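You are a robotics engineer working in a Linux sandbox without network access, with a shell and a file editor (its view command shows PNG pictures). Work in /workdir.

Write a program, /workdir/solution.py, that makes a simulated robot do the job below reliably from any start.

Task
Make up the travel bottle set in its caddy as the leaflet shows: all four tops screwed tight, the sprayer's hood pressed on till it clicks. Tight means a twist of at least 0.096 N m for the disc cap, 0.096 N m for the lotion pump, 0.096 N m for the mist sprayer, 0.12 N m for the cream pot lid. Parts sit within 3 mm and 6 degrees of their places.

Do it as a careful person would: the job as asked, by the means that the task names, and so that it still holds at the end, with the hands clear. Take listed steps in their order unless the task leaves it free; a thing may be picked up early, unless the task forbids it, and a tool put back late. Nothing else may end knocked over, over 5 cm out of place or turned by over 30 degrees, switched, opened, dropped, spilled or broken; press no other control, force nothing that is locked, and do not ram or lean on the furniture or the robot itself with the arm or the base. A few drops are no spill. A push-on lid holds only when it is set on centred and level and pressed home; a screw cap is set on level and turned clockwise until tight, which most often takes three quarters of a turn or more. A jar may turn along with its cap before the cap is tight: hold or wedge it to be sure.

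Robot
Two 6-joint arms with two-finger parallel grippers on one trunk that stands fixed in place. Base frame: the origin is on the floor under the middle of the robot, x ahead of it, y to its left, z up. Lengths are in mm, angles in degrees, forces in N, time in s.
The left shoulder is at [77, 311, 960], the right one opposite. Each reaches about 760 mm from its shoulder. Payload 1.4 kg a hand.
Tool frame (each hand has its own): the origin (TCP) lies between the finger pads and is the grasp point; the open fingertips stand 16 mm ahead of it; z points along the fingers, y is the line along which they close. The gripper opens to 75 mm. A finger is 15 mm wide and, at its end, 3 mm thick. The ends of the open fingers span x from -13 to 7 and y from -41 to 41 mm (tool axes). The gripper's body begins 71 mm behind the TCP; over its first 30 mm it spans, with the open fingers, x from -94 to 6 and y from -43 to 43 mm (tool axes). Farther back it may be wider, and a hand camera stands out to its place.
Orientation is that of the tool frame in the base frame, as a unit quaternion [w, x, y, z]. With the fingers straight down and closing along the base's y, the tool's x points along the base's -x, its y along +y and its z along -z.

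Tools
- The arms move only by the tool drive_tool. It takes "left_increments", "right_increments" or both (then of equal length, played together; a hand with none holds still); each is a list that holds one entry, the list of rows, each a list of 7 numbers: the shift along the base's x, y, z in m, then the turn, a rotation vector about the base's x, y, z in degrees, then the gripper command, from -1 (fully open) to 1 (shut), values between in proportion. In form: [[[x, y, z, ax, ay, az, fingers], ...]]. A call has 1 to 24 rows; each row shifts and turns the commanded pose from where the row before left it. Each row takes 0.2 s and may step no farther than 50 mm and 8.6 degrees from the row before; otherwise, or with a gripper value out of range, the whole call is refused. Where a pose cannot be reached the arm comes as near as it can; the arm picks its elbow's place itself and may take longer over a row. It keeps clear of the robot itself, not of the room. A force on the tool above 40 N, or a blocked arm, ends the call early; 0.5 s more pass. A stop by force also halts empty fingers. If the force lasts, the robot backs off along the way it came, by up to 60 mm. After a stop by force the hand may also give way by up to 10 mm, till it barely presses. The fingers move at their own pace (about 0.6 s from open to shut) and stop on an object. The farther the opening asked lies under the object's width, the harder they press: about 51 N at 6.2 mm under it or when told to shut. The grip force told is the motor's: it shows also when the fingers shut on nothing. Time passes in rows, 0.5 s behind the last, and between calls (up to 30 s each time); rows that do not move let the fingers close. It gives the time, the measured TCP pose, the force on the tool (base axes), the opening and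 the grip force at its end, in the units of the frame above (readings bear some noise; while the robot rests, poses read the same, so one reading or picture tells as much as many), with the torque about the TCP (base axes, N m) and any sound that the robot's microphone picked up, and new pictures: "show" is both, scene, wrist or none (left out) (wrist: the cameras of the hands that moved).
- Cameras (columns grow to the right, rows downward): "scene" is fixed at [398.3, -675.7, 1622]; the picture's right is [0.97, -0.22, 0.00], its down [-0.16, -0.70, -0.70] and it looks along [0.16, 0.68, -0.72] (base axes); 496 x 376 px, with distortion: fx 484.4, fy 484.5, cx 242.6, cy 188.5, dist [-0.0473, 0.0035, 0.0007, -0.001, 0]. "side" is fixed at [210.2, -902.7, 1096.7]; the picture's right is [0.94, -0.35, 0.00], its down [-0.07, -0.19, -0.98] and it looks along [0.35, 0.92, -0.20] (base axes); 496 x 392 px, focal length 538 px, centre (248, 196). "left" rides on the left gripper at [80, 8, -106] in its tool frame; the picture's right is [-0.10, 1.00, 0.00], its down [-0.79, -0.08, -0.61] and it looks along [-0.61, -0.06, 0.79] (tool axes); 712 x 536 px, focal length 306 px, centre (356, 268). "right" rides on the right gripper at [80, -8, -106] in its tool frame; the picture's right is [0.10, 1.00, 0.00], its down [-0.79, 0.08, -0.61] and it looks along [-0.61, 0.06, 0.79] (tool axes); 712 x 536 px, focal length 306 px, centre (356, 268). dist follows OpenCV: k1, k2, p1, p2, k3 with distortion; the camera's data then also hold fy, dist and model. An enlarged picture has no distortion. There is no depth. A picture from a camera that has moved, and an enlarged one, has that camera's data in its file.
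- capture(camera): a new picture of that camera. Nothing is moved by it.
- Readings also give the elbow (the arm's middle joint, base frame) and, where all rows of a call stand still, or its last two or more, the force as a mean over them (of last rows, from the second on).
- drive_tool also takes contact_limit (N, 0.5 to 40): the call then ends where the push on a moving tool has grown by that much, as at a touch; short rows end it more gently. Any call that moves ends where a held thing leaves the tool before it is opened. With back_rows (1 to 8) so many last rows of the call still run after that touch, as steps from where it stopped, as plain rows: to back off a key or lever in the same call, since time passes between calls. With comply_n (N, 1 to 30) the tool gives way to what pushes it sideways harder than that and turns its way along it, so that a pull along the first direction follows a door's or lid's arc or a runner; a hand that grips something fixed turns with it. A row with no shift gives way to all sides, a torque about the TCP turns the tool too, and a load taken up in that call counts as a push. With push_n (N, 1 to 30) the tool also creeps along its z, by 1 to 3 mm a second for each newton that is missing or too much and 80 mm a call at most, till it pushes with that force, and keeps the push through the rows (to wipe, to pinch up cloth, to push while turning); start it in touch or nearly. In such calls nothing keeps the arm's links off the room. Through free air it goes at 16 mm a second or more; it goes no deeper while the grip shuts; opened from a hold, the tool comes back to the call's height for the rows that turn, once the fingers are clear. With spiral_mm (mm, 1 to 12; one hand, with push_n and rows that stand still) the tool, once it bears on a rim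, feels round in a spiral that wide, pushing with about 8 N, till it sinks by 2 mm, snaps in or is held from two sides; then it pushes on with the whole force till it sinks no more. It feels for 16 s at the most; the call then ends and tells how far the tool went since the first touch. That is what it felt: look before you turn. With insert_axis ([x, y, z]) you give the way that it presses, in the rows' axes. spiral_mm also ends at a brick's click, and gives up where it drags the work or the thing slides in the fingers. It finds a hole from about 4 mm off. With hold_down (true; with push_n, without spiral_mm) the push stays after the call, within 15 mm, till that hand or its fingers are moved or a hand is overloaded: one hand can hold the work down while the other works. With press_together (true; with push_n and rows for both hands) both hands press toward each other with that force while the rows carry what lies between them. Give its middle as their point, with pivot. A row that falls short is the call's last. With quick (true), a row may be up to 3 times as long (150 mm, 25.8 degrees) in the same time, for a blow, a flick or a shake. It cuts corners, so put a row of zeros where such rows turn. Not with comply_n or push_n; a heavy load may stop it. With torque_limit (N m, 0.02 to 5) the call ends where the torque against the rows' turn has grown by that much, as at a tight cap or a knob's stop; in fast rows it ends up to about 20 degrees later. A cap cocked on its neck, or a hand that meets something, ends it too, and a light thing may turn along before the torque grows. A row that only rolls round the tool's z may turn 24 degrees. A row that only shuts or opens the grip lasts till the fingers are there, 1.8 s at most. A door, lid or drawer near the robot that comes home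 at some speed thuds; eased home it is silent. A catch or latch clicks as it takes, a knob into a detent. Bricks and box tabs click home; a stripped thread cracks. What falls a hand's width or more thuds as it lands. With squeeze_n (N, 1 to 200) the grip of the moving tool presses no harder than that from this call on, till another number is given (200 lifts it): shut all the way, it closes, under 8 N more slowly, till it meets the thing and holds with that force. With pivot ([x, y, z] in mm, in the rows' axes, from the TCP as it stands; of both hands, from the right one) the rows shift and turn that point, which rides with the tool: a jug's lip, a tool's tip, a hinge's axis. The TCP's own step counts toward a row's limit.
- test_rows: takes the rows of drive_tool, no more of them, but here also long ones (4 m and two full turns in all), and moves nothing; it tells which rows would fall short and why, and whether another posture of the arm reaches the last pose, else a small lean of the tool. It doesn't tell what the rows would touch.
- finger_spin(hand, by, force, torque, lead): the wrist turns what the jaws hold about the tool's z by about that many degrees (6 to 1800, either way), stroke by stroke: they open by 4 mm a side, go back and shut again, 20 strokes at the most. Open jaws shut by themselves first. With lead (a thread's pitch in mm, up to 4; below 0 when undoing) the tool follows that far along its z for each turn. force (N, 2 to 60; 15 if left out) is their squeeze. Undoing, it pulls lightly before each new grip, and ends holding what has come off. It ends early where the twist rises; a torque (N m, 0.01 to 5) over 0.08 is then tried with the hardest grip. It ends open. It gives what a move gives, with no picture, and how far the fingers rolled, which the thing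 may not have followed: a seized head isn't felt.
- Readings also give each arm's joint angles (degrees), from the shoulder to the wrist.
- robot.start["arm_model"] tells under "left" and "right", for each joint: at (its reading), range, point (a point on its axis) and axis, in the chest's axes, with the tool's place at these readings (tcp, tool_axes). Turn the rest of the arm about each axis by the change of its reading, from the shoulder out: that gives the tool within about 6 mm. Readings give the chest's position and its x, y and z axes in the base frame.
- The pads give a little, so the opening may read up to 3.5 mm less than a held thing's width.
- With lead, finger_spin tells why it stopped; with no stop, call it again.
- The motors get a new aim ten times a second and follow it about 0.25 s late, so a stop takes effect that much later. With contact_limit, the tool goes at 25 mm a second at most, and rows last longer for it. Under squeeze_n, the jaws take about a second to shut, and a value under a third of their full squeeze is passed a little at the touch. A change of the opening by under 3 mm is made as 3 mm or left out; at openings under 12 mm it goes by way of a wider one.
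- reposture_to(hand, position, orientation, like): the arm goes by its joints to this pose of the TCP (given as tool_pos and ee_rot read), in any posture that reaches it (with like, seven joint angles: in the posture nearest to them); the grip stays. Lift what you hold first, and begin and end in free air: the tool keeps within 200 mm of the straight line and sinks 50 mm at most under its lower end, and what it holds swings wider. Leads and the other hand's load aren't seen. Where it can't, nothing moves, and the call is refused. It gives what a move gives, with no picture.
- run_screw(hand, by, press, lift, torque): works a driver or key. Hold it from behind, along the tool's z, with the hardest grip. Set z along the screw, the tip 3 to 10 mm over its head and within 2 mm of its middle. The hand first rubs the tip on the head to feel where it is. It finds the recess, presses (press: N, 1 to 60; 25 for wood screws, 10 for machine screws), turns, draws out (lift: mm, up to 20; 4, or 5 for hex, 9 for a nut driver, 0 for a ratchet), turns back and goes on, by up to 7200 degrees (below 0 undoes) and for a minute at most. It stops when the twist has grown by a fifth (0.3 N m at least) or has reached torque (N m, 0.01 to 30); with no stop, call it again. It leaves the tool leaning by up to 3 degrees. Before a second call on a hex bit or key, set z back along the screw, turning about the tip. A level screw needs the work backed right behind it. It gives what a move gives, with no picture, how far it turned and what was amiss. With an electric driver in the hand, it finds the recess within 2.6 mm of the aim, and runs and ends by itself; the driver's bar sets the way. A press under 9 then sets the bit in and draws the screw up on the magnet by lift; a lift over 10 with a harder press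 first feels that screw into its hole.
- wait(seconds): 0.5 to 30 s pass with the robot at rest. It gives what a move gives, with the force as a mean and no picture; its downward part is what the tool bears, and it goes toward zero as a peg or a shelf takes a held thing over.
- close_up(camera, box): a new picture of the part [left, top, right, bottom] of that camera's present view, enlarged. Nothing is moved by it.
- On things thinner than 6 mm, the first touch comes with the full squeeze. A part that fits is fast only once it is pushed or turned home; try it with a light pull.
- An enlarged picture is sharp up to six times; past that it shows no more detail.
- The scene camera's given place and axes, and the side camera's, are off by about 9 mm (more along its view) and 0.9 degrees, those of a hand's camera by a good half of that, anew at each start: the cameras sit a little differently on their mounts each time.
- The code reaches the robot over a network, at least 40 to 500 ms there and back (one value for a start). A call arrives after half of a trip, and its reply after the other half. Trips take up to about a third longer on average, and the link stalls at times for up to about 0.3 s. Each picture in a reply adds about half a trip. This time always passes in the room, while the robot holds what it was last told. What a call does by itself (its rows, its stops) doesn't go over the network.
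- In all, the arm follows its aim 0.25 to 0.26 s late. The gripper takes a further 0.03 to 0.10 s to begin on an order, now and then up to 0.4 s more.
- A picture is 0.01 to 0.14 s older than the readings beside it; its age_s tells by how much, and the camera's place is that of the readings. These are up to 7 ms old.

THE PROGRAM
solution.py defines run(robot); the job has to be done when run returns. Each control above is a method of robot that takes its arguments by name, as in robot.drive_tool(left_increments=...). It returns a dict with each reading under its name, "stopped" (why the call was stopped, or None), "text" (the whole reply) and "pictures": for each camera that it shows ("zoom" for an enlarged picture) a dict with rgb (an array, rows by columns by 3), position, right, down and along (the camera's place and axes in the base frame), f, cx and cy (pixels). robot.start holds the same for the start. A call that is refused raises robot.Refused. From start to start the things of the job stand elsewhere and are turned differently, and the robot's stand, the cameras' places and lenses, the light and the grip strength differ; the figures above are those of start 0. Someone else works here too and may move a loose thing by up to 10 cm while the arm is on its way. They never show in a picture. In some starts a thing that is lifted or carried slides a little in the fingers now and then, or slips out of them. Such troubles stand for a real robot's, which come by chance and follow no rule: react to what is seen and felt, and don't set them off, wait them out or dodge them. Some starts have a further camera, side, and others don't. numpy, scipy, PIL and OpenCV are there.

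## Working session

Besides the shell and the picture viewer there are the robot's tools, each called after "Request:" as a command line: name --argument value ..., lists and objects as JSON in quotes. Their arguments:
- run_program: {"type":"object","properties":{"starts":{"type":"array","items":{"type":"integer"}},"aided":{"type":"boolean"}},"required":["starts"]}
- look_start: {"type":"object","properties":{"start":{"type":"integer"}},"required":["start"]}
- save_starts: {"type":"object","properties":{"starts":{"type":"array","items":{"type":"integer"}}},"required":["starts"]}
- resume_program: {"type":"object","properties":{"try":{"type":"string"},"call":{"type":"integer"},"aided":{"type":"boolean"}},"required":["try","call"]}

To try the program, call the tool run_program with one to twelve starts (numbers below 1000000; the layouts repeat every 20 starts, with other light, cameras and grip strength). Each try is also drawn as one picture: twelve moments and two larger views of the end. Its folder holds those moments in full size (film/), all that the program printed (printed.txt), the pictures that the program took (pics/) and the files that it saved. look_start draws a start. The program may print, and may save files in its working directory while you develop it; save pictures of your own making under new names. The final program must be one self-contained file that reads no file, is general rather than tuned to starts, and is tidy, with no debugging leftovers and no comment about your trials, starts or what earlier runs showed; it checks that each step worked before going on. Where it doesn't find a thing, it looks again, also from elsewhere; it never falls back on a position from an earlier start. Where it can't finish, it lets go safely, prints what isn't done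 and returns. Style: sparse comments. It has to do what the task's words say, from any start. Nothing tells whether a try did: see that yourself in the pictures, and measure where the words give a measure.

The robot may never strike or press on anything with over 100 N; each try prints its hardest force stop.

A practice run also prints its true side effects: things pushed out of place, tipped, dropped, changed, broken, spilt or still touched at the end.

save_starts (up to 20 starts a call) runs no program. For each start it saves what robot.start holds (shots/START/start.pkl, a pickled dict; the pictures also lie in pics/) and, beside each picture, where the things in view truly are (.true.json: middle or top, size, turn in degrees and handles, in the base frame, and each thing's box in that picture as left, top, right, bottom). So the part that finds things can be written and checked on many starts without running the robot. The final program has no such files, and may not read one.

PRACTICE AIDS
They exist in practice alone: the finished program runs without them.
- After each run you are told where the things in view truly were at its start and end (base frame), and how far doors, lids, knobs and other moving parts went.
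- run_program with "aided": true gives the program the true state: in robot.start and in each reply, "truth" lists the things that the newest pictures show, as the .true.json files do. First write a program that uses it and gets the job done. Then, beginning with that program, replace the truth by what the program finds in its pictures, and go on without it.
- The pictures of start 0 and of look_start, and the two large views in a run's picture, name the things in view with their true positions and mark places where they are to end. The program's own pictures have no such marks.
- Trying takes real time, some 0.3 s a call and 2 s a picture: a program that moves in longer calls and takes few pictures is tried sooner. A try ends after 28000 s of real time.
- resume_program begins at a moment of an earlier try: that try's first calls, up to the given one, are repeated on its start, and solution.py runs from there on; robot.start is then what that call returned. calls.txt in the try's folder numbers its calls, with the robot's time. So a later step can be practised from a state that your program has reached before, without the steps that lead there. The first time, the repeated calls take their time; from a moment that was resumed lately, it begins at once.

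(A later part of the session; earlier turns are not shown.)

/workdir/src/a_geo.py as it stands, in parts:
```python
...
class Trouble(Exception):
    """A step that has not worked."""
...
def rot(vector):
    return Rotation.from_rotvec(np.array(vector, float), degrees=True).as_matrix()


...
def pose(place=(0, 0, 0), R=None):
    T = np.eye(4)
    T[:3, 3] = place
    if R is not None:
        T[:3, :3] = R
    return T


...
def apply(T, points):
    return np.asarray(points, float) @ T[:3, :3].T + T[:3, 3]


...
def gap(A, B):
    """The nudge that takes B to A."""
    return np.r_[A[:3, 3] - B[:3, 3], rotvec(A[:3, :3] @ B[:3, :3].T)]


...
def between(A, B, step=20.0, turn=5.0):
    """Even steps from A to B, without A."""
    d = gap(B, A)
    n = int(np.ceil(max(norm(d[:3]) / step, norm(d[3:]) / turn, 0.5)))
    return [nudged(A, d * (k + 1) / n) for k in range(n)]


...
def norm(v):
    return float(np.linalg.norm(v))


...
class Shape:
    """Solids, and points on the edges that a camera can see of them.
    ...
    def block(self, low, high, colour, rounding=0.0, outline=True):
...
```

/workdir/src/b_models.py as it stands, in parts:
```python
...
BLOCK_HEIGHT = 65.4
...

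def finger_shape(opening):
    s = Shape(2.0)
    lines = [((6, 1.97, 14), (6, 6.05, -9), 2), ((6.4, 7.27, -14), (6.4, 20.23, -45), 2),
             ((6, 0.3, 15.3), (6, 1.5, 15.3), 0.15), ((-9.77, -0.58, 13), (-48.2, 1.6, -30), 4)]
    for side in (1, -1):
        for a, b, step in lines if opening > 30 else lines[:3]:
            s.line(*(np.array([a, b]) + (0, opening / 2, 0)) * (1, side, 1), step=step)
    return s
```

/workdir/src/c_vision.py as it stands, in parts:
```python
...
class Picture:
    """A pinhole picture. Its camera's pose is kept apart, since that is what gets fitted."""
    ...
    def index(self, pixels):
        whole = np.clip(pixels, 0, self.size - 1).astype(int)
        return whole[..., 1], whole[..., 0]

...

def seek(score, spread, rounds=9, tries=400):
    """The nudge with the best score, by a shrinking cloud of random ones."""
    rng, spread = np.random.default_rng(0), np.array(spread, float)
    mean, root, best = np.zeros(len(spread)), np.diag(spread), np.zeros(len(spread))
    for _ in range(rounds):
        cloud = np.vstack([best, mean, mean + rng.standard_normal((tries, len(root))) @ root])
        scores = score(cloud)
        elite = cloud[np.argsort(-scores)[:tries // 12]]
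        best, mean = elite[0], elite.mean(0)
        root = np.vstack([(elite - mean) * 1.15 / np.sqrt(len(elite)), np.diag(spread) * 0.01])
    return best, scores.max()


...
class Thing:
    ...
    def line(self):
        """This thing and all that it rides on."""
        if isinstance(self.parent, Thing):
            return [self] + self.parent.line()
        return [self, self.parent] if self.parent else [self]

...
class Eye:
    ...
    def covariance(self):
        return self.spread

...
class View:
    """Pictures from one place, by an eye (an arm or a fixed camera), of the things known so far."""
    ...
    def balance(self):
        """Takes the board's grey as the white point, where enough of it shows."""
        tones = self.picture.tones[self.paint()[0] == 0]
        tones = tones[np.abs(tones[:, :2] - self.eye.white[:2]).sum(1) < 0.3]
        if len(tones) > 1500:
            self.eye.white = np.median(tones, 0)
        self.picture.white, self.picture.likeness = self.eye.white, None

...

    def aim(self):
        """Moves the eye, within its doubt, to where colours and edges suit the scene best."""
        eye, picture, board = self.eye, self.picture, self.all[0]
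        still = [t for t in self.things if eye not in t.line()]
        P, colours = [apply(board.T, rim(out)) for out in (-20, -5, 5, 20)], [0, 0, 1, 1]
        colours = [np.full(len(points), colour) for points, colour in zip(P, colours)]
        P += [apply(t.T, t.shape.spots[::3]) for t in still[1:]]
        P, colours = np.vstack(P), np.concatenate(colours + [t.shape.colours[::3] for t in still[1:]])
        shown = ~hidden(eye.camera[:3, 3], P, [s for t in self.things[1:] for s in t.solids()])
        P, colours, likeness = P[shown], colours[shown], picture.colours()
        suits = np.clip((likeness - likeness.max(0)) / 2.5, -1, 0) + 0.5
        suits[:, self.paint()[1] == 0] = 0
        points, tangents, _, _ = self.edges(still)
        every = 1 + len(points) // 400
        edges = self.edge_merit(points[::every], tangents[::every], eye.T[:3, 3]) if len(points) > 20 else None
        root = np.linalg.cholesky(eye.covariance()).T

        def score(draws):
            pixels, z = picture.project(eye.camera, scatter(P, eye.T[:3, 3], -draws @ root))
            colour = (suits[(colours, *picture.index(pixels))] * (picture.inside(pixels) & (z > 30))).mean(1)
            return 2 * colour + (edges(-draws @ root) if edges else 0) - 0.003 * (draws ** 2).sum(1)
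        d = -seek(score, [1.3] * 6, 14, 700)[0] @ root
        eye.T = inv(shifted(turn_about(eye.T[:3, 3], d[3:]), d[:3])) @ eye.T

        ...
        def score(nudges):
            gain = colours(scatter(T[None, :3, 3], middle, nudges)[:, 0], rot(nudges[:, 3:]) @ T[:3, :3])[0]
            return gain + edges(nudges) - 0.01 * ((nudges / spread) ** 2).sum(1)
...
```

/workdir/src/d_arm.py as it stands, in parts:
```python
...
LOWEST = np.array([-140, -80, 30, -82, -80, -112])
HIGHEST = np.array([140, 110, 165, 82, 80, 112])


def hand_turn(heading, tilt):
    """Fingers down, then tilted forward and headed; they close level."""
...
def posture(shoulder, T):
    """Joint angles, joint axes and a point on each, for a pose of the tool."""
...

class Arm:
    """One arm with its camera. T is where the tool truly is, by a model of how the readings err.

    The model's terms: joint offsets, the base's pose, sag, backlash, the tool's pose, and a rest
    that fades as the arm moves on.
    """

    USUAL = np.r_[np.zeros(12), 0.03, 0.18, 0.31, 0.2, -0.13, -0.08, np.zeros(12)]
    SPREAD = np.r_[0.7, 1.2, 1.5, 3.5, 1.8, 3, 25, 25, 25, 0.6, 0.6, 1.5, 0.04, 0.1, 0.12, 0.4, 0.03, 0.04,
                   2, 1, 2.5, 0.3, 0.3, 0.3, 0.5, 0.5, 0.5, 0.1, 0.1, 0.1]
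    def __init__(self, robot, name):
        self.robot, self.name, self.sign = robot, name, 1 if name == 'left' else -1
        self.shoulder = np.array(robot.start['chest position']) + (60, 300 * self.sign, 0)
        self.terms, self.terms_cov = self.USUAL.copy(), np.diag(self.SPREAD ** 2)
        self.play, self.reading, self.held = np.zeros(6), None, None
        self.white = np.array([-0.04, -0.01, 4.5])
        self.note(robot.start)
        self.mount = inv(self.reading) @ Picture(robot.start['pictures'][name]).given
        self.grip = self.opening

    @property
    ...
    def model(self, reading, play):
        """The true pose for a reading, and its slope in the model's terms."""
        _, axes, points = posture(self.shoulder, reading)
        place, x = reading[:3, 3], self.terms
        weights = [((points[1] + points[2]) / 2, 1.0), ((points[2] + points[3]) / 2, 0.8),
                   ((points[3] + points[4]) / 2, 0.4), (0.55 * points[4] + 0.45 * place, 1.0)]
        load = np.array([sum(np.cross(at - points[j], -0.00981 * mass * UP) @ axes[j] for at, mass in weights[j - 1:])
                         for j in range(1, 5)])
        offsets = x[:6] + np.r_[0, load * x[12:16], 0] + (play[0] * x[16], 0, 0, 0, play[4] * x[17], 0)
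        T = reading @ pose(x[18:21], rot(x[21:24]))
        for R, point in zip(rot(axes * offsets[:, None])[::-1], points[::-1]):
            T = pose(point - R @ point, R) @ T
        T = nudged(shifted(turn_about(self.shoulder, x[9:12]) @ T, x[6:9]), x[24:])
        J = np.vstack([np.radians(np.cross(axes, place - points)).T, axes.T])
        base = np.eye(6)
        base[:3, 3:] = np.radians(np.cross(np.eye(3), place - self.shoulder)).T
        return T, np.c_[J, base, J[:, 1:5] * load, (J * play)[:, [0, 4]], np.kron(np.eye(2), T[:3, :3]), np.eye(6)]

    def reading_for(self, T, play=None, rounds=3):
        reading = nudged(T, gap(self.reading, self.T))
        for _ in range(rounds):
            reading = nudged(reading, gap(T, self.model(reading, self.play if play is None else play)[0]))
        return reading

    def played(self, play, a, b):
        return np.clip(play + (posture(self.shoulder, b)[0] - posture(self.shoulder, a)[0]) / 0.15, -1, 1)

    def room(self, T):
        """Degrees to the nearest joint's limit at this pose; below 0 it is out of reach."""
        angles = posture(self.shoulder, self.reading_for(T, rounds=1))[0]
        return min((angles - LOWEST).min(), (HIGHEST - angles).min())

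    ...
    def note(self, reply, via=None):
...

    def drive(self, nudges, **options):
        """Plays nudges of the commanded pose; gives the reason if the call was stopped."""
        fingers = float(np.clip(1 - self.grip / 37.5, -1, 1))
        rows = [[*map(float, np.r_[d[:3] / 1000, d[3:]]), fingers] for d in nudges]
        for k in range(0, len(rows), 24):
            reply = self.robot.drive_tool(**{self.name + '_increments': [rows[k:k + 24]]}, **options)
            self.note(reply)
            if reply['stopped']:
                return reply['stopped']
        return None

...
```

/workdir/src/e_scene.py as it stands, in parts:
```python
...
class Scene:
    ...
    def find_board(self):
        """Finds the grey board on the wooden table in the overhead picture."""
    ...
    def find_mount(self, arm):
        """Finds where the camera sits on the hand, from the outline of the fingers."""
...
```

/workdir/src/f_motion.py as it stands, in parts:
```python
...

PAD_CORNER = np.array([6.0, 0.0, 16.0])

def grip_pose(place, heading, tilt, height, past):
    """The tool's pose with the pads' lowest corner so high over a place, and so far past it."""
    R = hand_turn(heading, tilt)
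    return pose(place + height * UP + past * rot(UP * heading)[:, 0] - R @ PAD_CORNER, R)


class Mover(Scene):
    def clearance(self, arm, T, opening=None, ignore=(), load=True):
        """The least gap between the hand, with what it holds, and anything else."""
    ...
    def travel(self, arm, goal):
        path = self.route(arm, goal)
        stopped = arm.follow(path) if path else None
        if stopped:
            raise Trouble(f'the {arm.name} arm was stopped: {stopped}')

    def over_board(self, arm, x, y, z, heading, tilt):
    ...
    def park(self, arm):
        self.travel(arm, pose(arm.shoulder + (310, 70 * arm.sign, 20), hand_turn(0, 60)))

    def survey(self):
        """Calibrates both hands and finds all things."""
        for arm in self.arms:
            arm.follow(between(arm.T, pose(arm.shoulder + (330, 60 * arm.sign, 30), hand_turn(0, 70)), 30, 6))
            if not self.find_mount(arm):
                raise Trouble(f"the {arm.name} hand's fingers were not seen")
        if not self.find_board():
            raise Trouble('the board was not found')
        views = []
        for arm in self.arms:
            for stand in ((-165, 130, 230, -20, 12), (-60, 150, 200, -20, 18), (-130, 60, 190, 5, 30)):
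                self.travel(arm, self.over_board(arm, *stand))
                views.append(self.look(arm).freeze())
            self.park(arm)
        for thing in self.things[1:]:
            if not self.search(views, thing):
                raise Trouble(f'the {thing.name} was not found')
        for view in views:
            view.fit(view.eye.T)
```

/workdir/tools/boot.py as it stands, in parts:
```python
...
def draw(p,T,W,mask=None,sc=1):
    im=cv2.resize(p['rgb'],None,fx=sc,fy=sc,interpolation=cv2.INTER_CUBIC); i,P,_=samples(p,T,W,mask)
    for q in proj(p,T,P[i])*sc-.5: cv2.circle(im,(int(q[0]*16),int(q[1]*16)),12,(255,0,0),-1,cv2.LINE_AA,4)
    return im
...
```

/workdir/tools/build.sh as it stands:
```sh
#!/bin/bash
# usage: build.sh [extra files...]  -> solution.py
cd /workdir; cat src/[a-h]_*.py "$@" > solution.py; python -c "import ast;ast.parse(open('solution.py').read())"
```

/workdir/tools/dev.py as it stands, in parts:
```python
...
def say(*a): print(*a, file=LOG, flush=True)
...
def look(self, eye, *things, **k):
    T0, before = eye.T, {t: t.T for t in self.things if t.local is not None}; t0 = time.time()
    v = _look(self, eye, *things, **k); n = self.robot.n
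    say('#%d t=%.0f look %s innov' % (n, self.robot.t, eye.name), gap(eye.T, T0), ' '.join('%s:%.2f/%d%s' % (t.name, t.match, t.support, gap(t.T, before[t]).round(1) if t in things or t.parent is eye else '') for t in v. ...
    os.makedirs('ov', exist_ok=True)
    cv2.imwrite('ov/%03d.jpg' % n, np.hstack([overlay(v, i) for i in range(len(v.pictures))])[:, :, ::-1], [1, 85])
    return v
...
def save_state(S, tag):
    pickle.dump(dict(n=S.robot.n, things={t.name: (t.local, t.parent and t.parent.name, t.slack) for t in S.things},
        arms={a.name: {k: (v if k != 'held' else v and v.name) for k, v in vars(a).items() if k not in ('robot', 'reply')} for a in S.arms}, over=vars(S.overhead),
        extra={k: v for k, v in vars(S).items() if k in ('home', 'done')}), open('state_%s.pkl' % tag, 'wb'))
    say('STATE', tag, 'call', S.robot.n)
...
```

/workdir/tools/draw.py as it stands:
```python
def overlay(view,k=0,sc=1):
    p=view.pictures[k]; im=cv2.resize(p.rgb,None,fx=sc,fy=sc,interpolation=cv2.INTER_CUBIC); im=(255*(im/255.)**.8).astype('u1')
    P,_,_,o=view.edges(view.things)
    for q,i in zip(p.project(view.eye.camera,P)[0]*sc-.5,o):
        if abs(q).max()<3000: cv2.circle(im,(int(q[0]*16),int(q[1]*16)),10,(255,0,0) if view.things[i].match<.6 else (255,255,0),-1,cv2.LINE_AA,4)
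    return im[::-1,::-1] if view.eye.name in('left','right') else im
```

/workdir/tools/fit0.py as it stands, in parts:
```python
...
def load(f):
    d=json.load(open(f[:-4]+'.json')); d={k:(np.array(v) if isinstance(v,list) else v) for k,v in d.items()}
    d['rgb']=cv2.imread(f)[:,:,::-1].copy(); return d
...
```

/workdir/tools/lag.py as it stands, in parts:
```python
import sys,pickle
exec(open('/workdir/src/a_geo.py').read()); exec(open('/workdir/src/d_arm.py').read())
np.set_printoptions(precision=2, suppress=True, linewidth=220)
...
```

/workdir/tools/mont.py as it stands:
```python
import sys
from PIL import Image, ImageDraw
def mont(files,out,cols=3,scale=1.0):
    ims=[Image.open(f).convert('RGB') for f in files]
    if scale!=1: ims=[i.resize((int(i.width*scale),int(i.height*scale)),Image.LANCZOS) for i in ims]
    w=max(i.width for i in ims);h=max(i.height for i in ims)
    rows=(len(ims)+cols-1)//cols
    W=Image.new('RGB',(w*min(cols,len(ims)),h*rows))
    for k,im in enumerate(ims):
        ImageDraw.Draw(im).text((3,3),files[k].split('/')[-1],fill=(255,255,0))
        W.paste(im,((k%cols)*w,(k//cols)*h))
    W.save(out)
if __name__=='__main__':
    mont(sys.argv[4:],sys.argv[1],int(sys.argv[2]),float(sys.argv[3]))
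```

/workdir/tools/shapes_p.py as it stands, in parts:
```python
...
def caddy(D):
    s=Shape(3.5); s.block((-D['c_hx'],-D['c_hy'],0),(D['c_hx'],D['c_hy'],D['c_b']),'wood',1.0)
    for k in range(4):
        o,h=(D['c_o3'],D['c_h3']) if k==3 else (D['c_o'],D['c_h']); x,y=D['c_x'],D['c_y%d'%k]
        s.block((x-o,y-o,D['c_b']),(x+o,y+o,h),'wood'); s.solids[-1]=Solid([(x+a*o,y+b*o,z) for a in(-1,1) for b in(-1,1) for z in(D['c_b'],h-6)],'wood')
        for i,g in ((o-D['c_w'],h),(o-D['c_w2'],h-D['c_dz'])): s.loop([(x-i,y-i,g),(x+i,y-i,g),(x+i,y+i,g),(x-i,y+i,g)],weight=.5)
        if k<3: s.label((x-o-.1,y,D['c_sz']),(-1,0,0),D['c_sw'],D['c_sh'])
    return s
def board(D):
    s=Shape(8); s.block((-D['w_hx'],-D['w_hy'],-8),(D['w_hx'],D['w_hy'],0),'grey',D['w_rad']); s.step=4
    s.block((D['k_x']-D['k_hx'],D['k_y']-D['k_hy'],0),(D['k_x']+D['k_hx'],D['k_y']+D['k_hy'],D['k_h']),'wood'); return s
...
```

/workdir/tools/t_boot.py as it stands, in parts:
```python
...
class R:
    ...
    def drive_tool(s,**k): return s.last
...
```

```bash
cd /workdir
python - <<'EOF'
s=open('src/d_arm.py').read()
s=s.replace('''HIGHEST = np.array([140, 110, 165, 82, 80, 112])
''','''HIGHEST = np.array([140, 110, 165, 82, 80, 112])
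FRICTION = np.array([0.11, 0.47, 0.03, 0.14, 0.18, 0.13])  # degrees by which a joint trails
STIFFNESS = np.radians([80, 80, 80, 10, 10, 10])  # N m per degree
''')
s=s.replace('''class Arm:
''','''def bent(T, axes, points, angles):
    for R, point in zip(rot(axes * angles[:, None])[::-1], points[::-1]):
        T = pose(point - R @ point, R) @ T
    return T


def levers(place, axes, points):
    """Takes a force (N) and a torque (N m) at the place to the joints' torques."""
    return np.c_[np.cross(axes, place - points) / 1000, axes]


class Arm:
''')
s=s.replace('''        T = reading @ pose(x[18:21], rot(x[21:24]))
        for R, point in zip(rot(axes * offsets[:, None])[::-1], points[::-1]):
            T = pose(point - R @ point, R) @ T
''','''        T = bent(reading @ pose(x[18:21], rot(x[21:24])), axes, points, offsets)
''')
s=s.replace('''        self.grip = self.opening
''','''        self.grip, self.command = self.opening, self.reading
        self.lead, self.droop = np.zeros(6), np.zeros(6)
''')
a=s.index("    def drive(self")
s=s[:a]+'''    def lag(self):
        """How far each joint is held back from its command, beyond friction and droop."""
        lag = posture(self.shoulder, self.command)[0] - posture(self.shoulder, self.reading)[0]
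        return lag - self.lead * FRICTION - self.droop

    def push(self):
        """The force and torque that the tool exerts, from the joints' lag."""
        _, axes, points = posture(self.shoulder, self.reading)
        return np.linalg.lstsq(levers(self.reading[:3, 3], axes, points), STIFFNESS * self.lag(), rcond=0.01)[0]

    def drive(self, commands, **options):
        fingers = float(np.clip(1 - self.grip / 37.5, -1, 1))
        stops = [self.command] + commands
        commands = [T for a, b in zip(stops, commands) for T in between(a, b, 45, 8)]
        self.sounds = []
        for k in range(0, len(commands), 24):
            part = commands[k:k + 24]
            rows = [[*map(float, gap(b, a) / (1000, 1000, 1000, 1, 1, 1)), fingers]
                    for a, b in zip([self.command] + part, part)]
            reply = self.robot.drive_tool(**{self.name + '_increments': [rows]}, **options)
            self.note(reply)
            self.command = part[-1]
            if reply['stopped'] or 'out of reach' in reply['text']:
                self.command, self.lead = self.reading, np.zeros(6)
            if reply['stopped']:
                return reply['stopped']
        return None

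    def follow(self, path, push=None):
        """Moves the tool through true poses, exerting a force and torque at each if given."""
        commands, reading, play = [], self.reading, self.play
        for k, T in enumerate(path):
            before = posture(self.shoulder, reading)[0]
            play = self.played(play, reading, self.reading_for(T, play, 1))
            reading = self.reading_for(T, play)
            angles, axes, points = posture(self.shoulder, reading)
            self.lead = np.clip(self.lead + (angles - before) / 0.08, -1, 1)
            offsets = self.lead * FRICTION + self.droop
            if push is not None:
                offsets = offsets + levers(reading[:3, 3], axes, points) @ push[k] / STIFFNESS
            commands.append(bent(reading, axes, points, offsets))
        return self.drive(commands)

    def glide(self, path):
        """Moves through free air, which shows how the arm droops."""
        stopped = self.follow(path)
        if stopped:
            raise Trouble(f'the {self.name} arm was stopped: {stopped}')
        if np.abs(self.lag()).max() < 1.5:
            self.droop = self.droop + 0.5 * self.lag()

    def settle(self, T, shift=0.8, turn=0.6, tries=6):
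        for _ in range(tries):
            d = gap(T, self.T)
            if norm(d[:3] * (1, 1, 0.6)) < shift and norm(d[3:]) < turn:
                break
            self.glide(between(self.T, T, 10, 3))

    def fingers(self, opening, squeeze=None):
        self.grip = opening
        self.drive([self.command] * (6 if squeeze else 3), **({'squeeze_n': squeeze} if squeeze else {}))
'''
open('src/d_arm.py','w').write(s)
s=open('src/f_motion.py').read()
s=s.replace('''        stopped = arm.follow(path) if path else None
        if stopped:
            raise Trouble(f'the {arm.name} arm was stopped: {stopped}')
''','''        if path:
            arm.glide(path)
''').replace("arm.follow(between(arm.T, pose(arm.shoulder","arm.glide(between(arm.T, pose(arm.shoulder")
open('src/f_motion.py','w').write(s)
EOF
cat > tools/x3.py <<'EOF'
@guarded
def run(robot):
    S=Mover(robot); S.survey(); save_state(S,'surveyed')
    for a in S.arms:
        a.grip=0
        spots=[(apply(S.board.T,(-128,-55 if a is S.right else 30,0)),0,8),(apply(S.board.T,(-10,-135 if a is S.right else -60,0)),0 if a is S.right else 10,25)] 
        spots=[(apply(S.board.T,(-128,-140 if a is S.right else 97,0)),0,5),(apply(S.board.T,(0,-80 if a is S.right else 240,0)),0,25)]
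        spots.append((apply(S.block.T,(0,0,BLOCK_HEIGHT)) if a is S.right else apply(S.caddy.T,(-30,120,6)),0,55 if a is S.right else 45))
        for P,hd,tilt in spots:
            G=lambda h: grip_pose(P,hd,tilt,h,0)
            say('clear',S.clearance(a,G(10),0),a.room(G(10)))
            if S.clearance(a,G(10),0)<3: continue
            S.travel(a,G(14)); say('err',gap(G(14),a.T)); S.look(a); a.settle(G(10)); say('err',gap(G(10),a.T)); S.look(a)
            for h in (7,4,1,-2,-5,-8):
                a.follow([G(h)]); say('h',h,'at %.1f'%(apply(a.T,PAD_CORNER)[2]-P[2]),gap(G(h),a.T)[:3],a.push(),a.force)
            S.look(a); say('TOUCH',a.name,tilt,'%.2f'%(apply(a.T,PAD_CORNER)[2]-P[2]),a.mount[:3,3])
            a.glide(between(G(0),G(30),10))
        S.park(a)
EOF
tools/build.sh tools/dev.py tools/x3.py
```

```text
(no output)
```

Request:
run_program --starts '[0,1,2,3]'

```text
start 0: the program ran to its end; ended at 37 s after 20 calls; force stops 0; side effects: none; picture: runs/010_start0/film.png
truly, at the start (base frame, mm): green refill bottle middle [500.0, 235.0, 792.0], turned -90.0 degrees; orange refill bottle middle [500.0, 160.0, 792.0], turned -90.0 degrees; blue refill bottle middle [500.0, 85.0, 792.0], turned -90.0 degrees; pink cream pot middle [500.0, 5.0, 773.0], turned -90.0 degrees; disc cap middle [490.0, -75.0, 760.0], turned -90.0 degrees; lotion pump middle [656.0, -110.0, 803.0], turned -90.0 degrees; mist sprayer middle [660.0, -185.0, 802.0], turned -90.0 degrees; sprayer hood middle [555.0, -185.0, 761.0], turned 180.0 degrees; cream pot lid middle [480.0, -160.0, 756.0], turned -90.0 degrees; hair towel middle [576.0, 576.0, 763.0], its own corners [[556.0, 567.0, 745.0], [682.0, 479.0, 748.0], [667.0, 660.0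, 745.0], [465.0, 712.0, 745.0]], 33% lying open
truly, at the end (base frame, mm): green refill bottle middle [500.0, 235.0, 792.0], turned -90.0 degrees; orange refill bottle middle [500.0, 160.0, 792.0], turned -90.0 degrees; blue refill bottle middle [500.0, 85.0, 792.0], turned -90.0 degrees; pink cream pot middle [500.0, 5.0, 773.0], turned -90.0 degrees; disc cap middle [490.0, -75.0, 760.0], turned -90.0 degrees; lotion pump middle [656.0, -110.0, 803.0], turned -90.0 degrees; mist sprayer middle [660.0, -185.0, 802.0], turned -90.0 degrees; sprayer hood middle [555.0, -185.0, 761.0], turned 180.0 degrees; cream pot lid middle [480.0, -160.0, 756.0], turned -90.0 degrees; grey work board middle [575.0, 25.0, 777.0], turned -90.0 degrees; hair towel middle [576.0, 576.0, 763.0], its own corners [[556.0, 567.0, 745.0], [682.0, 479.0, 748.0], [667.0, 660.0, 745.0], [465.0, 712.0, 745.0]], 33% lying open; bottle caddy middle [655.0, 110.0, 765.0], turned -90.0 degrees
r_board(arm, *stand))
    ~~~~~~~~~~~^^^^^^^^^^^^^^^^^^^^^^^^^^^^^^^^^^^
  File "solution.py", line 1105, in travel
    path = self.route(arm, goal)
  File "solution.py", line 1102, in route
    raise Trouble(f'no clear way for the {arm.name} arm')
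<run_path>.Trouble: no clear way for the right arm

start 1: the program ran to its end; ended at 162 s after 86 calls; force stops 0; side effects: none; picture: runs/010_start1/film.png
truly, at the start (base frame, mm): green refill bottle middle [500.0, 235.0, 792.0], turned -90.0 degrees; orange refill bottle middle [500.0, 160.0, 792.0], turned -90.0 degrees; blue refill bottle middle [500.0, 85.0, 792.0], turned -90.0 degrees; pink cream pot middle [500.0, 5.0, 773.0], turned -90.0 degrees; disc cap middle [490.0, -75.0, 760.0], turned -90.0 degrees; lotion pump middle [656.0, -110.0, 803.0], turned -90.0 degrees; mist sprayer middle [660.0, -185.0, 802.0], turned -90.0 degrees; sprayer hood middle [555.0, -185.0, 761.0], turned 180.0 degrees; cream pot lid middle [480.0, -160.0, 756.0], turned -90.0 degrees; grey work board middle [575.0, 25.0, 777.0], turned -90.0 degrees; bottle caddy middle [655.0, 110.0, 765.0], turned -90.0 degrees
truly, at the end (base frame, mm): green refill bottle middle [500.0, 235.0, 792.0], turned -90.0 degrees; orange refill bottle middle [500.0, 160.0, 792.0], turned -90.0 degrees; blue refill bottle middle [500.0, 85.0, 792.0], turned -90.0 degrees; pink cream pot middle [500.0, 5.0, 773.0], turned -90.0 degrees; disc cap middle [568.0, -116.0, 760.0], turned -98.0 degrees; lotion pump middle [657.0, -110.0, 803.0], turned -90.0 degrees; mist sprayer middle [660.0, -185.0, 802.0], turned -90.0 degrees; sprayer hood middle [555.0, -185.0, 761.0], turned 180.0 degrees; cream pot lid middle [480.0, -160.0, 756.0], turned -90.0 degrees; hair towel middle [576.0, 576.0, 763.0], its own corners [[556.0, 567.0, 745.0], [682.0, 479.0, 748.0], [667.0, 660.0, 745.0], [465.0, 712.0, 745.0]], 33% lying open; bottle caddy middle [655.0, 110.0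, 765.0], turned -90.0 degrees

start 2: the program ran to its end; ended at 139 s after 78 calls; force stops 0; side effects: none; picture: runs/010_start2/film.png
truly, at the start (base frame, mm): green refill bottle middle [500.0, 235.0, 792.0], turned -90.0 degrees; orange refill bottle middle [500.0, 160.0, 792.0], turned -90.0 degrees; blue refill bottle middle [500.0, 85.0, 792.0], turned -90.0 degrees; pink cream pot middle [500.0, 5.0, 773.0], turned -90.0 degrees; disc cap middle [490.0, -75.0, 760.0], turned -90.0 degrees; lotion pump middle [656.0, -110.0, 803.0], turned -90.0 degrees; mist sprayer middle [660.0, -185.0, 802.0], turned -90.0 degrees; sprayer hood middle [555.0, -185.0, 761.0], turned 180.0 degrees; cream pot lid middle [480.0, -160.0, 756.0], turned -90.0 degrees; hair towel middle [576.0, 576.0, 763.0], its own corners [[556.0, 567.0, 745.0], [682.0, 479.0, 748.0], [667.0, 660.0, 745.0], [465.0, 712.0, 745.0]], 33% lying open
truly, at the end (base frame, mm): green refill bottle middle [500.0, 235.0, 792.0], turned -90.0 degrees; orange refill bottle middle [500.0, 160.0, 792.0], turned -90.0 degrees; blue refill bottle middle [500.0, 85.0, 792.0], turned -90.0 degrees; pink cream pot middle [500.0, 5.0, 773.0], turned -90.0 degrees; disc cap middle [490.0, -75.0, 760.0], turned -90.0 degrees; lotion pump middle [657.0, -110.0, 803.0], turned -90.0 degrees; mist sprayer middle [660.0, -185.0, 802.0], turned -90.0 degrees; sprayer hood middle [555.0, -185.0, 761.0], turned 180.0 degrees; cream pot lid middle [480.0, -160.0, 756.0], turned -90.0 degrees; hair towel middle [576.0, 576.0, 763.0], its own corners [[556.0, 567.0, 745.0], [682.0, 479.0, 748.0], [667.0, 660.0, 745.0], [465.0, 712.0, 745.0]], 33% lying open; bottle caddy middle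 [655.0, 110.0, 765.0], turned -90.0 degrees

start 3: the program ran to its end; ended at 141 s after 83 calls; force stops 0; side effects: none; picture: runs/010_start3/film.png
truly, at the start (base frame, mm): green refill bottle middle [500.0, 235.0, 792.0], turned -90.0 degrees; orange refill bottle middle [500.0, 160.0, 792.0], turned -90.0 degrees; blue refill bottle middle [500.0, 85.0, 792.0], turned -90.0 degrees; pink cream pot middle [500.0, 5.0, 773.0], turned -90.0 degrees; disc cap middle [490.0, -75.0, 760.0], turned -90.0 degrees; lotion pump middle [656.0, -110.0, 803.0], turned -90.0 degrees; mist sprayer middle [660.0, -185.0, 802.0], turned -90.0 degrees; sprayer hood middle [555.0, -185.0, 761.0], turned 180.0 degrees; cream pot lid middle [480.0, -160.0, 756.0], turned -90.0 degrees; hair towel middle [576.0, 576.0, 763.0], its own corners [[556.0, 567.0, 745.0], [682.0, 479.0, 748.0], [667.0, 660.0, 745.0], [465.0, 712.0, 745.0]], 33% lying open
truly, at the end (base frame, mm): green refill bottle middle [500.0, 235.0, 792.0], turned -90.0 degrees; orange refill bottle middle [500.0, 160.0, 792.0], turned -90.0 degrees; blue refill bottle middle [500.0, 85.0, 792.0], turned -90.0 degrees; pink cream pot middle [500.0, 5.0, 773.0], turned -90.0 degrees; disc cap middle [490.0, -75.0, 760.0], turned -90.0 degrees; lotion pump middle [657.0, -110.0, 803.0], turned -90.0 degrees; mist sprayer middle [660.0, -185.0, 802.0], turned -90.0 degrees; sprayer hood middle [555.0, -185.0, 761.0], turned 180.0 degrees; cream pot lid middle [480.0, -160.0, 756.0], turned -90.0 degrees; hair towel middle [576.0, 576.0, 763.0], its own corners [[556.0, 567.0, 745.0], [682.0, 479.0, 748.0], [667.0, 660.0, 745.0], [465.0, 712.0, 745.0]], 33% lying open
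```

```bash
cd /workdir && head -8 runs/010_start0/log.txt | cut -c1-200; grep -h "TOUCH\|Trouble\|Error" runs/010_start[123]/log.txt; sed -n 7,45p runs/010_start2/log.txt | cut -c1-200
```

```text
#13 t=21 look left innov [ -2.26   1.07 -16.68   1.15   0.74   0.16] board:0.91/223 2.2s
#15 t=24 look left innov [-0.56 -2.77  0.36 -0.18  0.25 -0.01] board:0.88/179 2.0s
#17 t=28 look left innov [-0.44 -1.12 -2.37  0.09  0.22 -0.21] board:0.70/159 1.5s
#20 t=36 look right innov [-61.59 -13.15  62.24   2.3   -3.06   3.54] board:0.66/243 1.8s
Traceback (most recent call last):
  File "solution.py", line 1178, in run
    try: f(Spy(robot))
         ~^^^^^^^^^^^^
TOUCH left 25 1.67 [  75.12    7.16 -101.79]
TOUCH right 5 2.23 [  82.94   -9.48 -105.02]
TOUCH right 25 1.93 [  82.94   -9.48 -105.02]
TOUCH right 55 0.65 [  82.94   -9.48 -105.02]
TOUCH left 25 1.48 [  78.65   11.17 -110.44]
TOUCH right 5 2.13 [  73.91   -7.71 -105.35]
TOUCH right 25 2.15 [  73.91   -7.71 -105.35]
TOUCH right 55 0.92 [  73.91   -7.71 -105.35]
TOUCH left 25 1.65 [ 81.65   1.97 -96.96]
TOUCH right 5 1.84 [ 77.44  -5.29 -97.75]
TOUCH right 25 1.66 [ 77.44  -5.29 -97.75]
TOUCH right 55 0.65 [ 77.44  -5.29 -97.75]
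STATE surveyed call 25
clear 1.7502324811642254 41.096496121747606
clear 10.241823406040226 52.6344331705283
err [ 1.54 -2.25  6.55  0.14 -0.27  0.21]
#27 t=79 look left innov [-1.99 -0.43  0.69 -0.07 -0.16  0.02] board:1.00/28 2.0s
err [ 0.17  0.26 -0.2   0.05 -0.22 -0.23]
#31 t=83 look left innov [-0.09  0.17 -0.09  0.02 -0.    0.01] board:1.00/29 0.9s
h 7 at 7.3 [-1.12  0.05 -0.31] [-2.52 -0.09  0.01  0.01 -0.58  0.07] [0.  0.2 1.1]
h 4 at 4.2 [-0.34  0.23 -0.24] [-6.    0.48 -0.22 -0.1  -1.5  -0.  ] [ 3.1 -0.4 -0.7]
h 1 at 2.3 [-1.31  0.06 -1.29] [-5.6   0.35 -0.43 -0.09 -1.4  -0.02] [0.2 0.2 0.8]
h -2 at 1.3 [-1.24  0.3  -3.3 ] [-4.87  0.43 -1.29 -0.09 -1.34 -0.01] [-4.4  0.8  1.3]
h -5 at 1.3 [-1.53  0.25 -6.29] [-5.75  0.27 -2.56 -0.09 -1.73  0.01] [-1.1 -0.3  2. ]
h -8 at 1.4 [-1.53  0.09 -9.37] [-2.88  0.28 -3.84 -0.11 -1.2  -0.02] [-1.7  1.   3.1]
#38 t=89 look left innov [ 0.13 -0.25  0.1   0.    0.01  0.  ] board:1.00/27 green:0.55/152 orange:0.00/1 1.0s
TOUCH left 25 1.48 [  78.65   11.17 -110.44]
clear -12.968067688390455 61.62714415259919
clear 10.454495131362592 39.193271218208736
err [ 0.71 -0.04  4.31  0.04 -0.35  0.08]
#42 t=99 look right innov [-0.59  0.04 -0.06 -0.07  0.01  0.02] board:0.97/73 2.6s
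err [-0.13 -0.28  0.24  0.09 -0.13  0.  ]
#44 t=102 look right innov [-0.38  0.31 -0.08  0.04 -0.02 -0.01] board:0.97/73 0.9s
h 7 at 6.2 [-0.72 -1.12  0.79] [ 0.59 -0.18  0.42 -0.02  0.18  0.01] [ 0.4  0.3 -0.4]
h 4 at 3.9 [-0.41 -0.96  0.07] [ 2.3   0.56  0.12 -0.2   0.6   0.02] [ 0.8 -0.3  1.2]
h 1 at 2.4 [-0.05 -0.53 -1.37] [ 1.58  0.55 -0.54 -0.14  0.38  0.01] [1.  0.8 0. ]
h -2 at 1.6 [ 0.15 -0.27 -3.61] [ 0.2  -0.32 -1.52  0.11 -0.03  0.02] [-3.4 -1.2  1.5]
h -5 at 1.6 [ 0.   -0.35 -6.57] [ 2.61  1.08 -2.73 -0.2   0.54  0.03] [1.2 1.1 3.3]
h -8 at 1.2 [ 0.11 -0.38 -9.19] [ 1.34  0.38 -3.85 -0.    0.16  0.03] [-0.8  0.2  3.7]
#51 t=108 look right innov [ 0.31 -0.08  0.95  0.03 -0.07 -0.03] board:1.00/70 0.8s
TOUCH right 5 2.13 [  73.91   -7.71 -105.35]
clear 10.241085627765301 18.14751921659399
err [-1.1  -0.28 -0.51  0.23  0.15 -0.17]
#54 t=112 look right innov [-0.26  0.02 -0.55  0.17  0.06 -0.  ] board:0.90/10 1.0s
err [-0.23 -0.49  0.77  0.05  0.02 -0.26]
#56 t=113 look right innov [ 0.22 -0.23  0.35 -0.01  0.01 -0.02] board:0.80/10 0.8s
h 7 at 7.7 [-0.78 -0.39 -0.66] [-16.62  -9.58  -1.27   2.17  -4.13   0.67] [-0.5  0.3  0.1]
h 4 at 5.7 [-0.79 -0.93 -1.73] [-11.81  -7.1   -1.19   1.58  -2.99   0.55] [ 5.5  2.7 -0.1]
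h 1 at 1.7 [-0.38 -0.4  -0.66] [-4.73 -2.94 -0.41  0.66 -1.19  0.26] [-2.7 -2.   0.5]
h -2 at 1.3 [-0.15 -0.43 -3.32] [-4.78 -2.56 -1.28  0.62 -1.31  0.21] [-3.7 -1.4  1.2]
h -5 at 1.2 [-0.36 -0.5  -6.18] [-1.89 -1.19 -2.    0.35 -0.7   0.12] [0.  0.9 3. ]
```

```bash
cd /workdir && ls runs/010_start0/pics | head -30; head -5 runs/010_start0/calls.txt; cat tools/draw.py; python tools/mont.py /tmp/m.png 2 1 runs/010_start0/ov/020.jpg runs/008_start0/ov/020.jpg
```

```text
000_left.json
000_left.png
000_right.json
000_right.png
000_scene.json
000_scene.png
000_side.json
000_side.png
003_left.json
003_left.png
006_left.json
006_left.png
010_right.json
010_right.png
012_right.json
012_right.png
013_scene.json
013_scene.png
015_left.json
015_left.png
018_left.json
018_left.png
020_left.json
020_left.png
024_right.json
024_right.png
1 3.3 s drive_tool
2 4.7 s drive_tool
3 4.9 s capture
4 7.4 s drive_tool
5 7.7 s capture
def overlay(view,k=0,sc=1):
    p=view.pictures[k]; im=cv2.resize(p.rgb,None,fx=sc,fy=sc,interpolation=cv2.INTER_CUBIC); im=(255*(im/255.)**.8).astype('u1')
    P,_,_,o=view.edges(view.things)
    for q,i in zip(p.project(view.eye.camera,P)[0]*sc-.5,o):
        if abs(q).max()<3000: cv2.circle(im,(int(q[0]*16),int(q[1]*16)),10,(255,0,0) if view.things[i].match<.6 else (255,255,0),-1,cv2.LINE_AA,4)
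    return im[::-1,::-1] if view.eye.name in('left','right') else im
```

View /tmp/m.png

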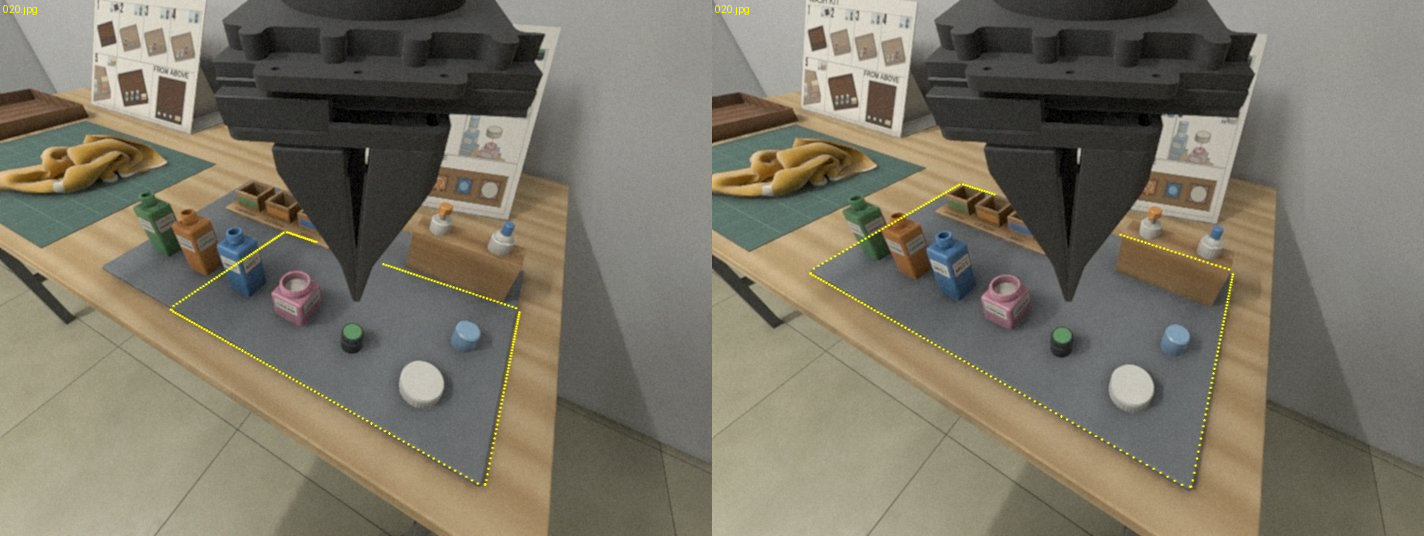

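```bash
cd /workdir && cat > tools/rep.py <<'EOF'
"""offline helpers: from rep import *"""
import glob,pickle,os,sys,time
for _f in sorted(glob.glob('/workdir/src/[a-h]_*.py')): exec(compile(open(_f).read(),_f,'exec'))
exec(open('/workdir/tools/draw.py').read())
np.set_printoptions(precision=2, suppress=True, linewidth=220)
def calls(p):
    f=open(p,'rb')
    while 1:
        try: yield pickle.load(f)
        except EOFError: return
class Replay:
    Refused=RuntimeError
    def __init__(s,run):
        s.run=run; s.C=list(calls(run+'/calls.pkl')); s.n=0; s.t=0; s.files={}; seen={}
        for i,(name,k,r) in enumerate(s.C):
            for c in r['pictures']:
                fs=sorted(glob.glob('%s/pics/*_%s*.png'%(run,c)),key=lambda f:int(os.path.basename(f).split('_')[0])); s.files[i,c]=fs[seen.get(c,0)] if seen.get(c,0)<len(fs) else None; seen[c]=seen.get(c,0)+1
        s.start=s.get(0)
    def get(s,i):
        r=dict(s.C[i][2]); r['pictures']={c:dict(p,rgb=cv2.imread(s.files[i,c])[:,:,::-1].copy()) for c,p in r['pictures'].items()}; return r
    def __getattr__(s,name):
        def call(**k):
            s.n+=1; assert s.C[s.n][0]==name,(s.n,name,s.C[s.n][0]); return s.get(s.n)
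        return call
EOF
python - <<'EOF'
s=open('/workdir/src/b_models.py').read()
a=s.index("def finger_shape")
s=s[:a]+'''def finger_shape(opening):
    s = Shape(2.0)
    lines = [((6, 2, 14), (6, 6.15, -9.4), 2), ((6.4, 7.4, -14.5), (6.4, 20.57, -46), 2),
             ((6, 0.3, 15.3), (6, 1.5, 15.3), 0.15), ((-10.05, -0.59, 13), (-49.1, 1.63, -30.75), 4)]
    for side in (1, -1):
        for a, b, step in lines if opening > 30 else lines[:3]:
            s.line(*(np.array([a, b]) + (0, opening * 0.5085, 0)) * (1, side, 1), step=step)
    return s
'''
open('/workdir/src/b_models.py','w').write(s)
s=open('/workdir/src/f_motion.py').read().replace("PAD_CORNER = np.array([6.0, 0.0, 16.0])","PAD_CORNER = np.array([6.7, 0.0, 16.0])")
open('/workdir/src/f_motion.py','w').write(s)
s=open('/workdir/src/c_vision.py').read()
s=s.replace('''def seek(score, spread, rounds=9, tries=400):
    """The nudge with the best score, by a shrinking cloud of random ones."""
    rng, spread = np.random.default_rng(0), np.array(spread, float)
''','''def seek(score, spread, rounds=9, tries=400, seed=0):
    """The nudge with the best score, by a shrinking cloud of random ones, and that score."""
    rng, spread = np.random.default_rng(seed), np.array(spread, float)
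''')
s=s.replace("    def aim(self):","    def aim(self, goes=1):")
s=s.replace('''        d = -seek(score, [1.3] * 6, 14, 700)[0] @ root
''','''        self.dbg = [seek(score, [1.3] * 6, 14, 700, seed) for seed in range(goes)]
        d = -max(self.dbg, key=lambda found: found[1])[0] @ root
''')
open('/workdir/src/c_vision.py','w').write(s)
EOF
cat > /tmp/a.py <<'EOF'
import sys; sys.path.insert(0,'/workdir/tools'); from rep import *
for run in ['008_start0','008_start1','010_start0','010_start1','010_start2','010_start3']:
    R=Replay('runs/'+run); S=Mover(R)
    for a in S.arms:
        a.note(R.drive_tool()); a.drive=lambda *x,a=a,**k:a.note(R.drive_tool()); S.find_mount(a)
    S.find_board()
    for a,n in ((S.left,13),(S.right,20)):
        a.note(R.get(n-1)); v=View(a,[Picture(R.get(n)['pictures'][a.name])],S.things); v.balance(); T=a.T; t0=time.time(); v.aim(8)
        root=np.linalg.cholesky(a.covariance()).T
        print(run,a.name,a.mount[:3,3],'%.1fs'%(time.time()-t0),np.array([s for d,s in v.dbg]),gap(a.T,T), [round(norm((d@root)[:3]+gap(a.T,T)[:3]*0-max(v.dbg,key=lambda f:f[1])[0]@root[:,:3])) for d,s in v.dbg])
EOF
python /tmp/a.py
```

```text
008_start0 left [  77.28    7.87 -112.72] 5.5s [1.09 1.09 1.09 1.09 1.09 1.03 1.09 1.09] [  0.21  -5.72 -12.31   1.96   1.64   0.44] [1, 0, 3, 1, 1, 2, 4, 0]
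008_start0 right [  81.71   -7.29 -107.61] 6.2s [0.96 0.97 0.97 0.97 0.97 0.97 1.   0.96] [ -0.5  -12.81 -23.29  -1.52   2.24   2.33] [101, 103, 105, 103, 103, 104, 0, 100]
008_start1 left [  76.27    7.28 -103.78] 5.8s [1.11 1.11 1.11 1.11 1.11 1.11 1.11 1.11] [-3.17 17.63  6.63  2.91  1.34 -6.08] [1, 1, 3, 2, 0, 2, 0, 1]
008_start1 right [  84.24   -9.64 -107.02] 6.0s [1.11 1.11 1.11 1.11 1.11 1.11 1.11 1.11] [-9.17 15.67  9.62  2.46 -2.26 -2.24] [2, 0, 2, 4, 4, 3, 5, 3]
010_start0 left [  77.28    7.86 -112.73] 5.9s [1.04 1.1  1.1  1.1  1.1  1.1  1.1  1.1 ] [  0.62  -5.05 -12.43   1.87   1.68   0.53] [6, 1, 1, 1, 2, 0, 0, 0]
010_start0 right [  81.71   -7.28 -107.61] 5.7s [0.97 0.96 0.97 0.99 0.97 0.97 0.99 0.99] [ -1.6   -9.79 -21.81  -1.64   2.31   2.21] [107, 5, 106, 2, 3, 106, 0, 2]
010_start1 left [  76.27    7.28 -103.77] 5.6s [1.11 1.11 1.11 1.11 1.11 1.11 1.11 1.11] [-3.39 20.81  3.48  2.68  0.97 -6.12] [1, 4, 1, 1, 3, 1, 4, 0]
010_start1 right [  84.24   -9.63 -107.03] 5.6s [1.1 1.1 1.1 1.1 1.1 1.1 1.1 1.1] [-8.69 15.19  6.3   2.65 -2.46 -2.4 ] [7, 4, 0, 7, 4, 7, 1, 1]
010_start2 left [  79.9    11.37 -112.52] 7.0s [1.17 1.17 1.17 1.17 1.17 1.17 1.17 1.17] [-15.22  15.19   1.64   2.53   1.02  -0.38] [1, 7, 6, 3, 0, 9, 1, 1]
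010_start2 right [  75.07   -7.83 -107.35] 7.0s [1.02 1.03 1.02 1.02 1.02 1.02 1.02 1.02] [-12.56   7.56   5.24  -0.01   2.72  -0.76] [1, 0, 1, 1, 1, 1, 1, 1]
010_start3 left [ 82.93   2.   -98.87] 6.3s [1.07 1.07 1.07 1.07 1.07 1.07 1.07 1.07] [  1.11 -31.15  10.13   0.38  -0.31   3.96] [2, 3, 2, 0, 2, 0, 0, 2]
010_start3 right [ 78.64  -5.38 -99.67] 6.0s [1.01 1.01 1.01 1.01 1.   1.01 1.01 1.01] [  2.53 -27.16   5.37   0.61  -1.61  -0.27] [0, 2, 2, 1, 1, 5, 2, 3]
```

```bash
cd /workdir && ls shots/3/pics; python -c "
import json;d=json.load(open('shots/3/pics/000_scene.true.json'));print(json.dumps(d)[:1500])
import pickle
for s in range(20):
    p=pickle.load(open('shots/%d/start.pkl'%s,'rb'));c=p['pictures']['scene'];print(s,c['position'],c['along'],round(c['f']),c['rgb'].shape,'side' in p['pictures'],p['chest position'])
"
```

```text
000_left.json
000_left.png
000_left.true.json
000_right.json
000_right.png
000_right.true.json
000_scene.json
000_scene.png
000_scene.true.json
000_side.json
000_side.png
000_side.true.json
{"time_s": 0.0, "things": [{"name": "green refill bottle", "centre": [500.0, 235.0, 792.0], "size": [34.0, 34.0, 89.0], "yaw": -90.0, "tilt": 0, "foot_top_z": [748.0, 837.0], "box": [216, 298, 238, 331]}, {"name": "orange refill bottle", "centre": [500.0, 160.0, 792.0], "size": [34.0, 34.0, 89.0], "yaw": -90.0, "tilt": 0, "foot_top_z": [748.0, 837.0], "box": [232, 266, 253, 299]}, {"name": "blue refill bottle", "centre": [500.0, 85.0, 792.0], "size": [34.0, 34.0, 89.0], "yaw": -90.0, "tilt": 0, "foot_top_z": [748.0, 837.0], "box": [247, 237, 267, 270]}, {"name": "pink cream pot", "centre": [500.0, 5.0, 773.0], "size": [42.0, 42.0, 51.0], "yaw": -90.0, "tilt": 0, "foot_top_z": [748.0, 799.0], "box": [258, 215, 281, 243]}, {"name": "disc cap", "centre":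 [490.0, -75.0, 760.0], "size": [26.0, 26.0, 24.0], "yaw": -90.0, "tilt": 0, "foot_top_z": [748.0, 772.0], "box": [280, 199, 291, 213]}, {"name": "lotion pump", "centre": [656.0, -110.0, 803.0], "size": [26.0, 33.0, 98.0], "yaw": -90.0, "tilt": 0, "foot_top_z": [754.0, 851.0], "box": [221, 147, 234, 163]}, {"name": "mist sprayer", "centre": [660.0, -185.0, 802.0], "size": [26.0, 26.0, 97.0], "yaw": -90.0, "tilt": 0, "foot_top_z": [754.0, 851.0], "box": [233, 126, 244, 142]}, {"name": "sprayer hood", "centre": [555.0, -185.0, 761.0], "size": [26.0, 26.0, 26.0], "yaw": 180.0, "tilt": 0, "foot_top_z": [748.0, 773.0], "box": [272, 158, 283, 171]}, {"name": "cream pot lid", "centre": [480.0, -160.0, 756.0], "size": [42.0, 42.0, 16.0],
0 [ 398.3 -675.7 1622. ] [ 0.1561  0.6811 -0.7154] 484 (376, 496, 3) True [0.0, -0.1, 960.0]
1 [ 455.  -832.5 1448.8] [ 0.0772  0.8339 -0.5466] 484 (376, 496, 3) True [0.1, 0.1, 960.2]
2 [  48.  -347.6 1698. ] [ 0.4253  0.4422 -0.7897] 460 (376, 496, 3) True [0.0, -0.2, 960.1]
3 [ 322.2  548.5 1717. ] [ 0.2352 -0.5503 -0.8011] 484 (376, 496, 3) True [-0.0, -0.0, 960.0]
4 [ 188.7  717.2 1991.5] [ 0.2673 -0.5394 -0.7985] 484 (376, 496, 3) True [-0.0, -0.1, 959.9]
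5 [ 330.1 -732.3 1512.3] [ 0.2275  0.7485 -0.6229] 484 (376, 496, 3) True [0.1, 0.0, 960.1]
6 [ 172.7 -540.7 1640.9] [ 0.3228  0.5854 -0.7437] 484 (376, 496, 3) True [-0.1, 0.1, 960.0]
7 [ 317.8 -734.4 1517.3] [ 0.2193  0.7536 -0.6197] 484 (376, 496, 3) True [-0.1, 0.1, 960.2]
8 [ 264.5  619.7 1638. ] [ 0.2868 -0.6241 -0.7268] 484 (376, 496, 3) True [-0.0, -0.1, 960.1]
9 [ -18.1 -701.7 1907.6] [ 0.3369  0.5007 -0.7974] 484 (376, 496, 3) True [-0.1, -0.1, 960.1]
10 [-128.4 -471.8 1980.8] [ 0.39    0.3775 -0.8398] 480 (376, 496, 3) True [0.0, 0.2, 960.0]
11 [ 208.8 -532.8 1642. ] [ 0.3279  0.5663 -0.7562] 484 (376, 496, 3) True [0.1, -0.3, 960.0]
12 [ 325.1 -737.8 1515.2] [ 0.1993  0.7575 -0.6217] 484 (376, 496, 3) True [0.1, -0.1, 960.0]
13 [ 794.6 -754.8 1443.9] [-0.4074  0.7072 -0.5779] 436 (376, 496, 3) True [-0.1, 0.0, 959.9]
14 [ 482.5 -680.9 1616.2] [ 0.0509  0.6991 -0.7132] 484 (376, 496, 3) True [0.1, 0.0, 959.8]
15 [ 176.8  970.6 1570.3] [ 0.3297 -0.7777 -0.5352] 484 (376, 496, 3) True [-0.1, -0.1, 959.9]
16 [ 413.8 -668.4 1313.5] [ 0.1493  0.8413 -0.5195] 437 (376, 496, 3) True [0.1, -0.0, 959.9]
17 [ 242.5 -556.4 1626.7] [ 0.27    0.6044 -0.7496] 484 (376, 496, 3) True [0.0, -0.2, 960.1]
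18 [ 208.  -854.6 1874. ] [ 0.2331  0.6494 -0.7239] 484 (376, 496, 3) True [0.1, -0.0, 960.0]
19 [ 715.3 -774.8 1513.8] [-0.2834  0.7432 -0.6061] 437 (376, 496, 3) True [0.0, -0.0, 959.8]
```

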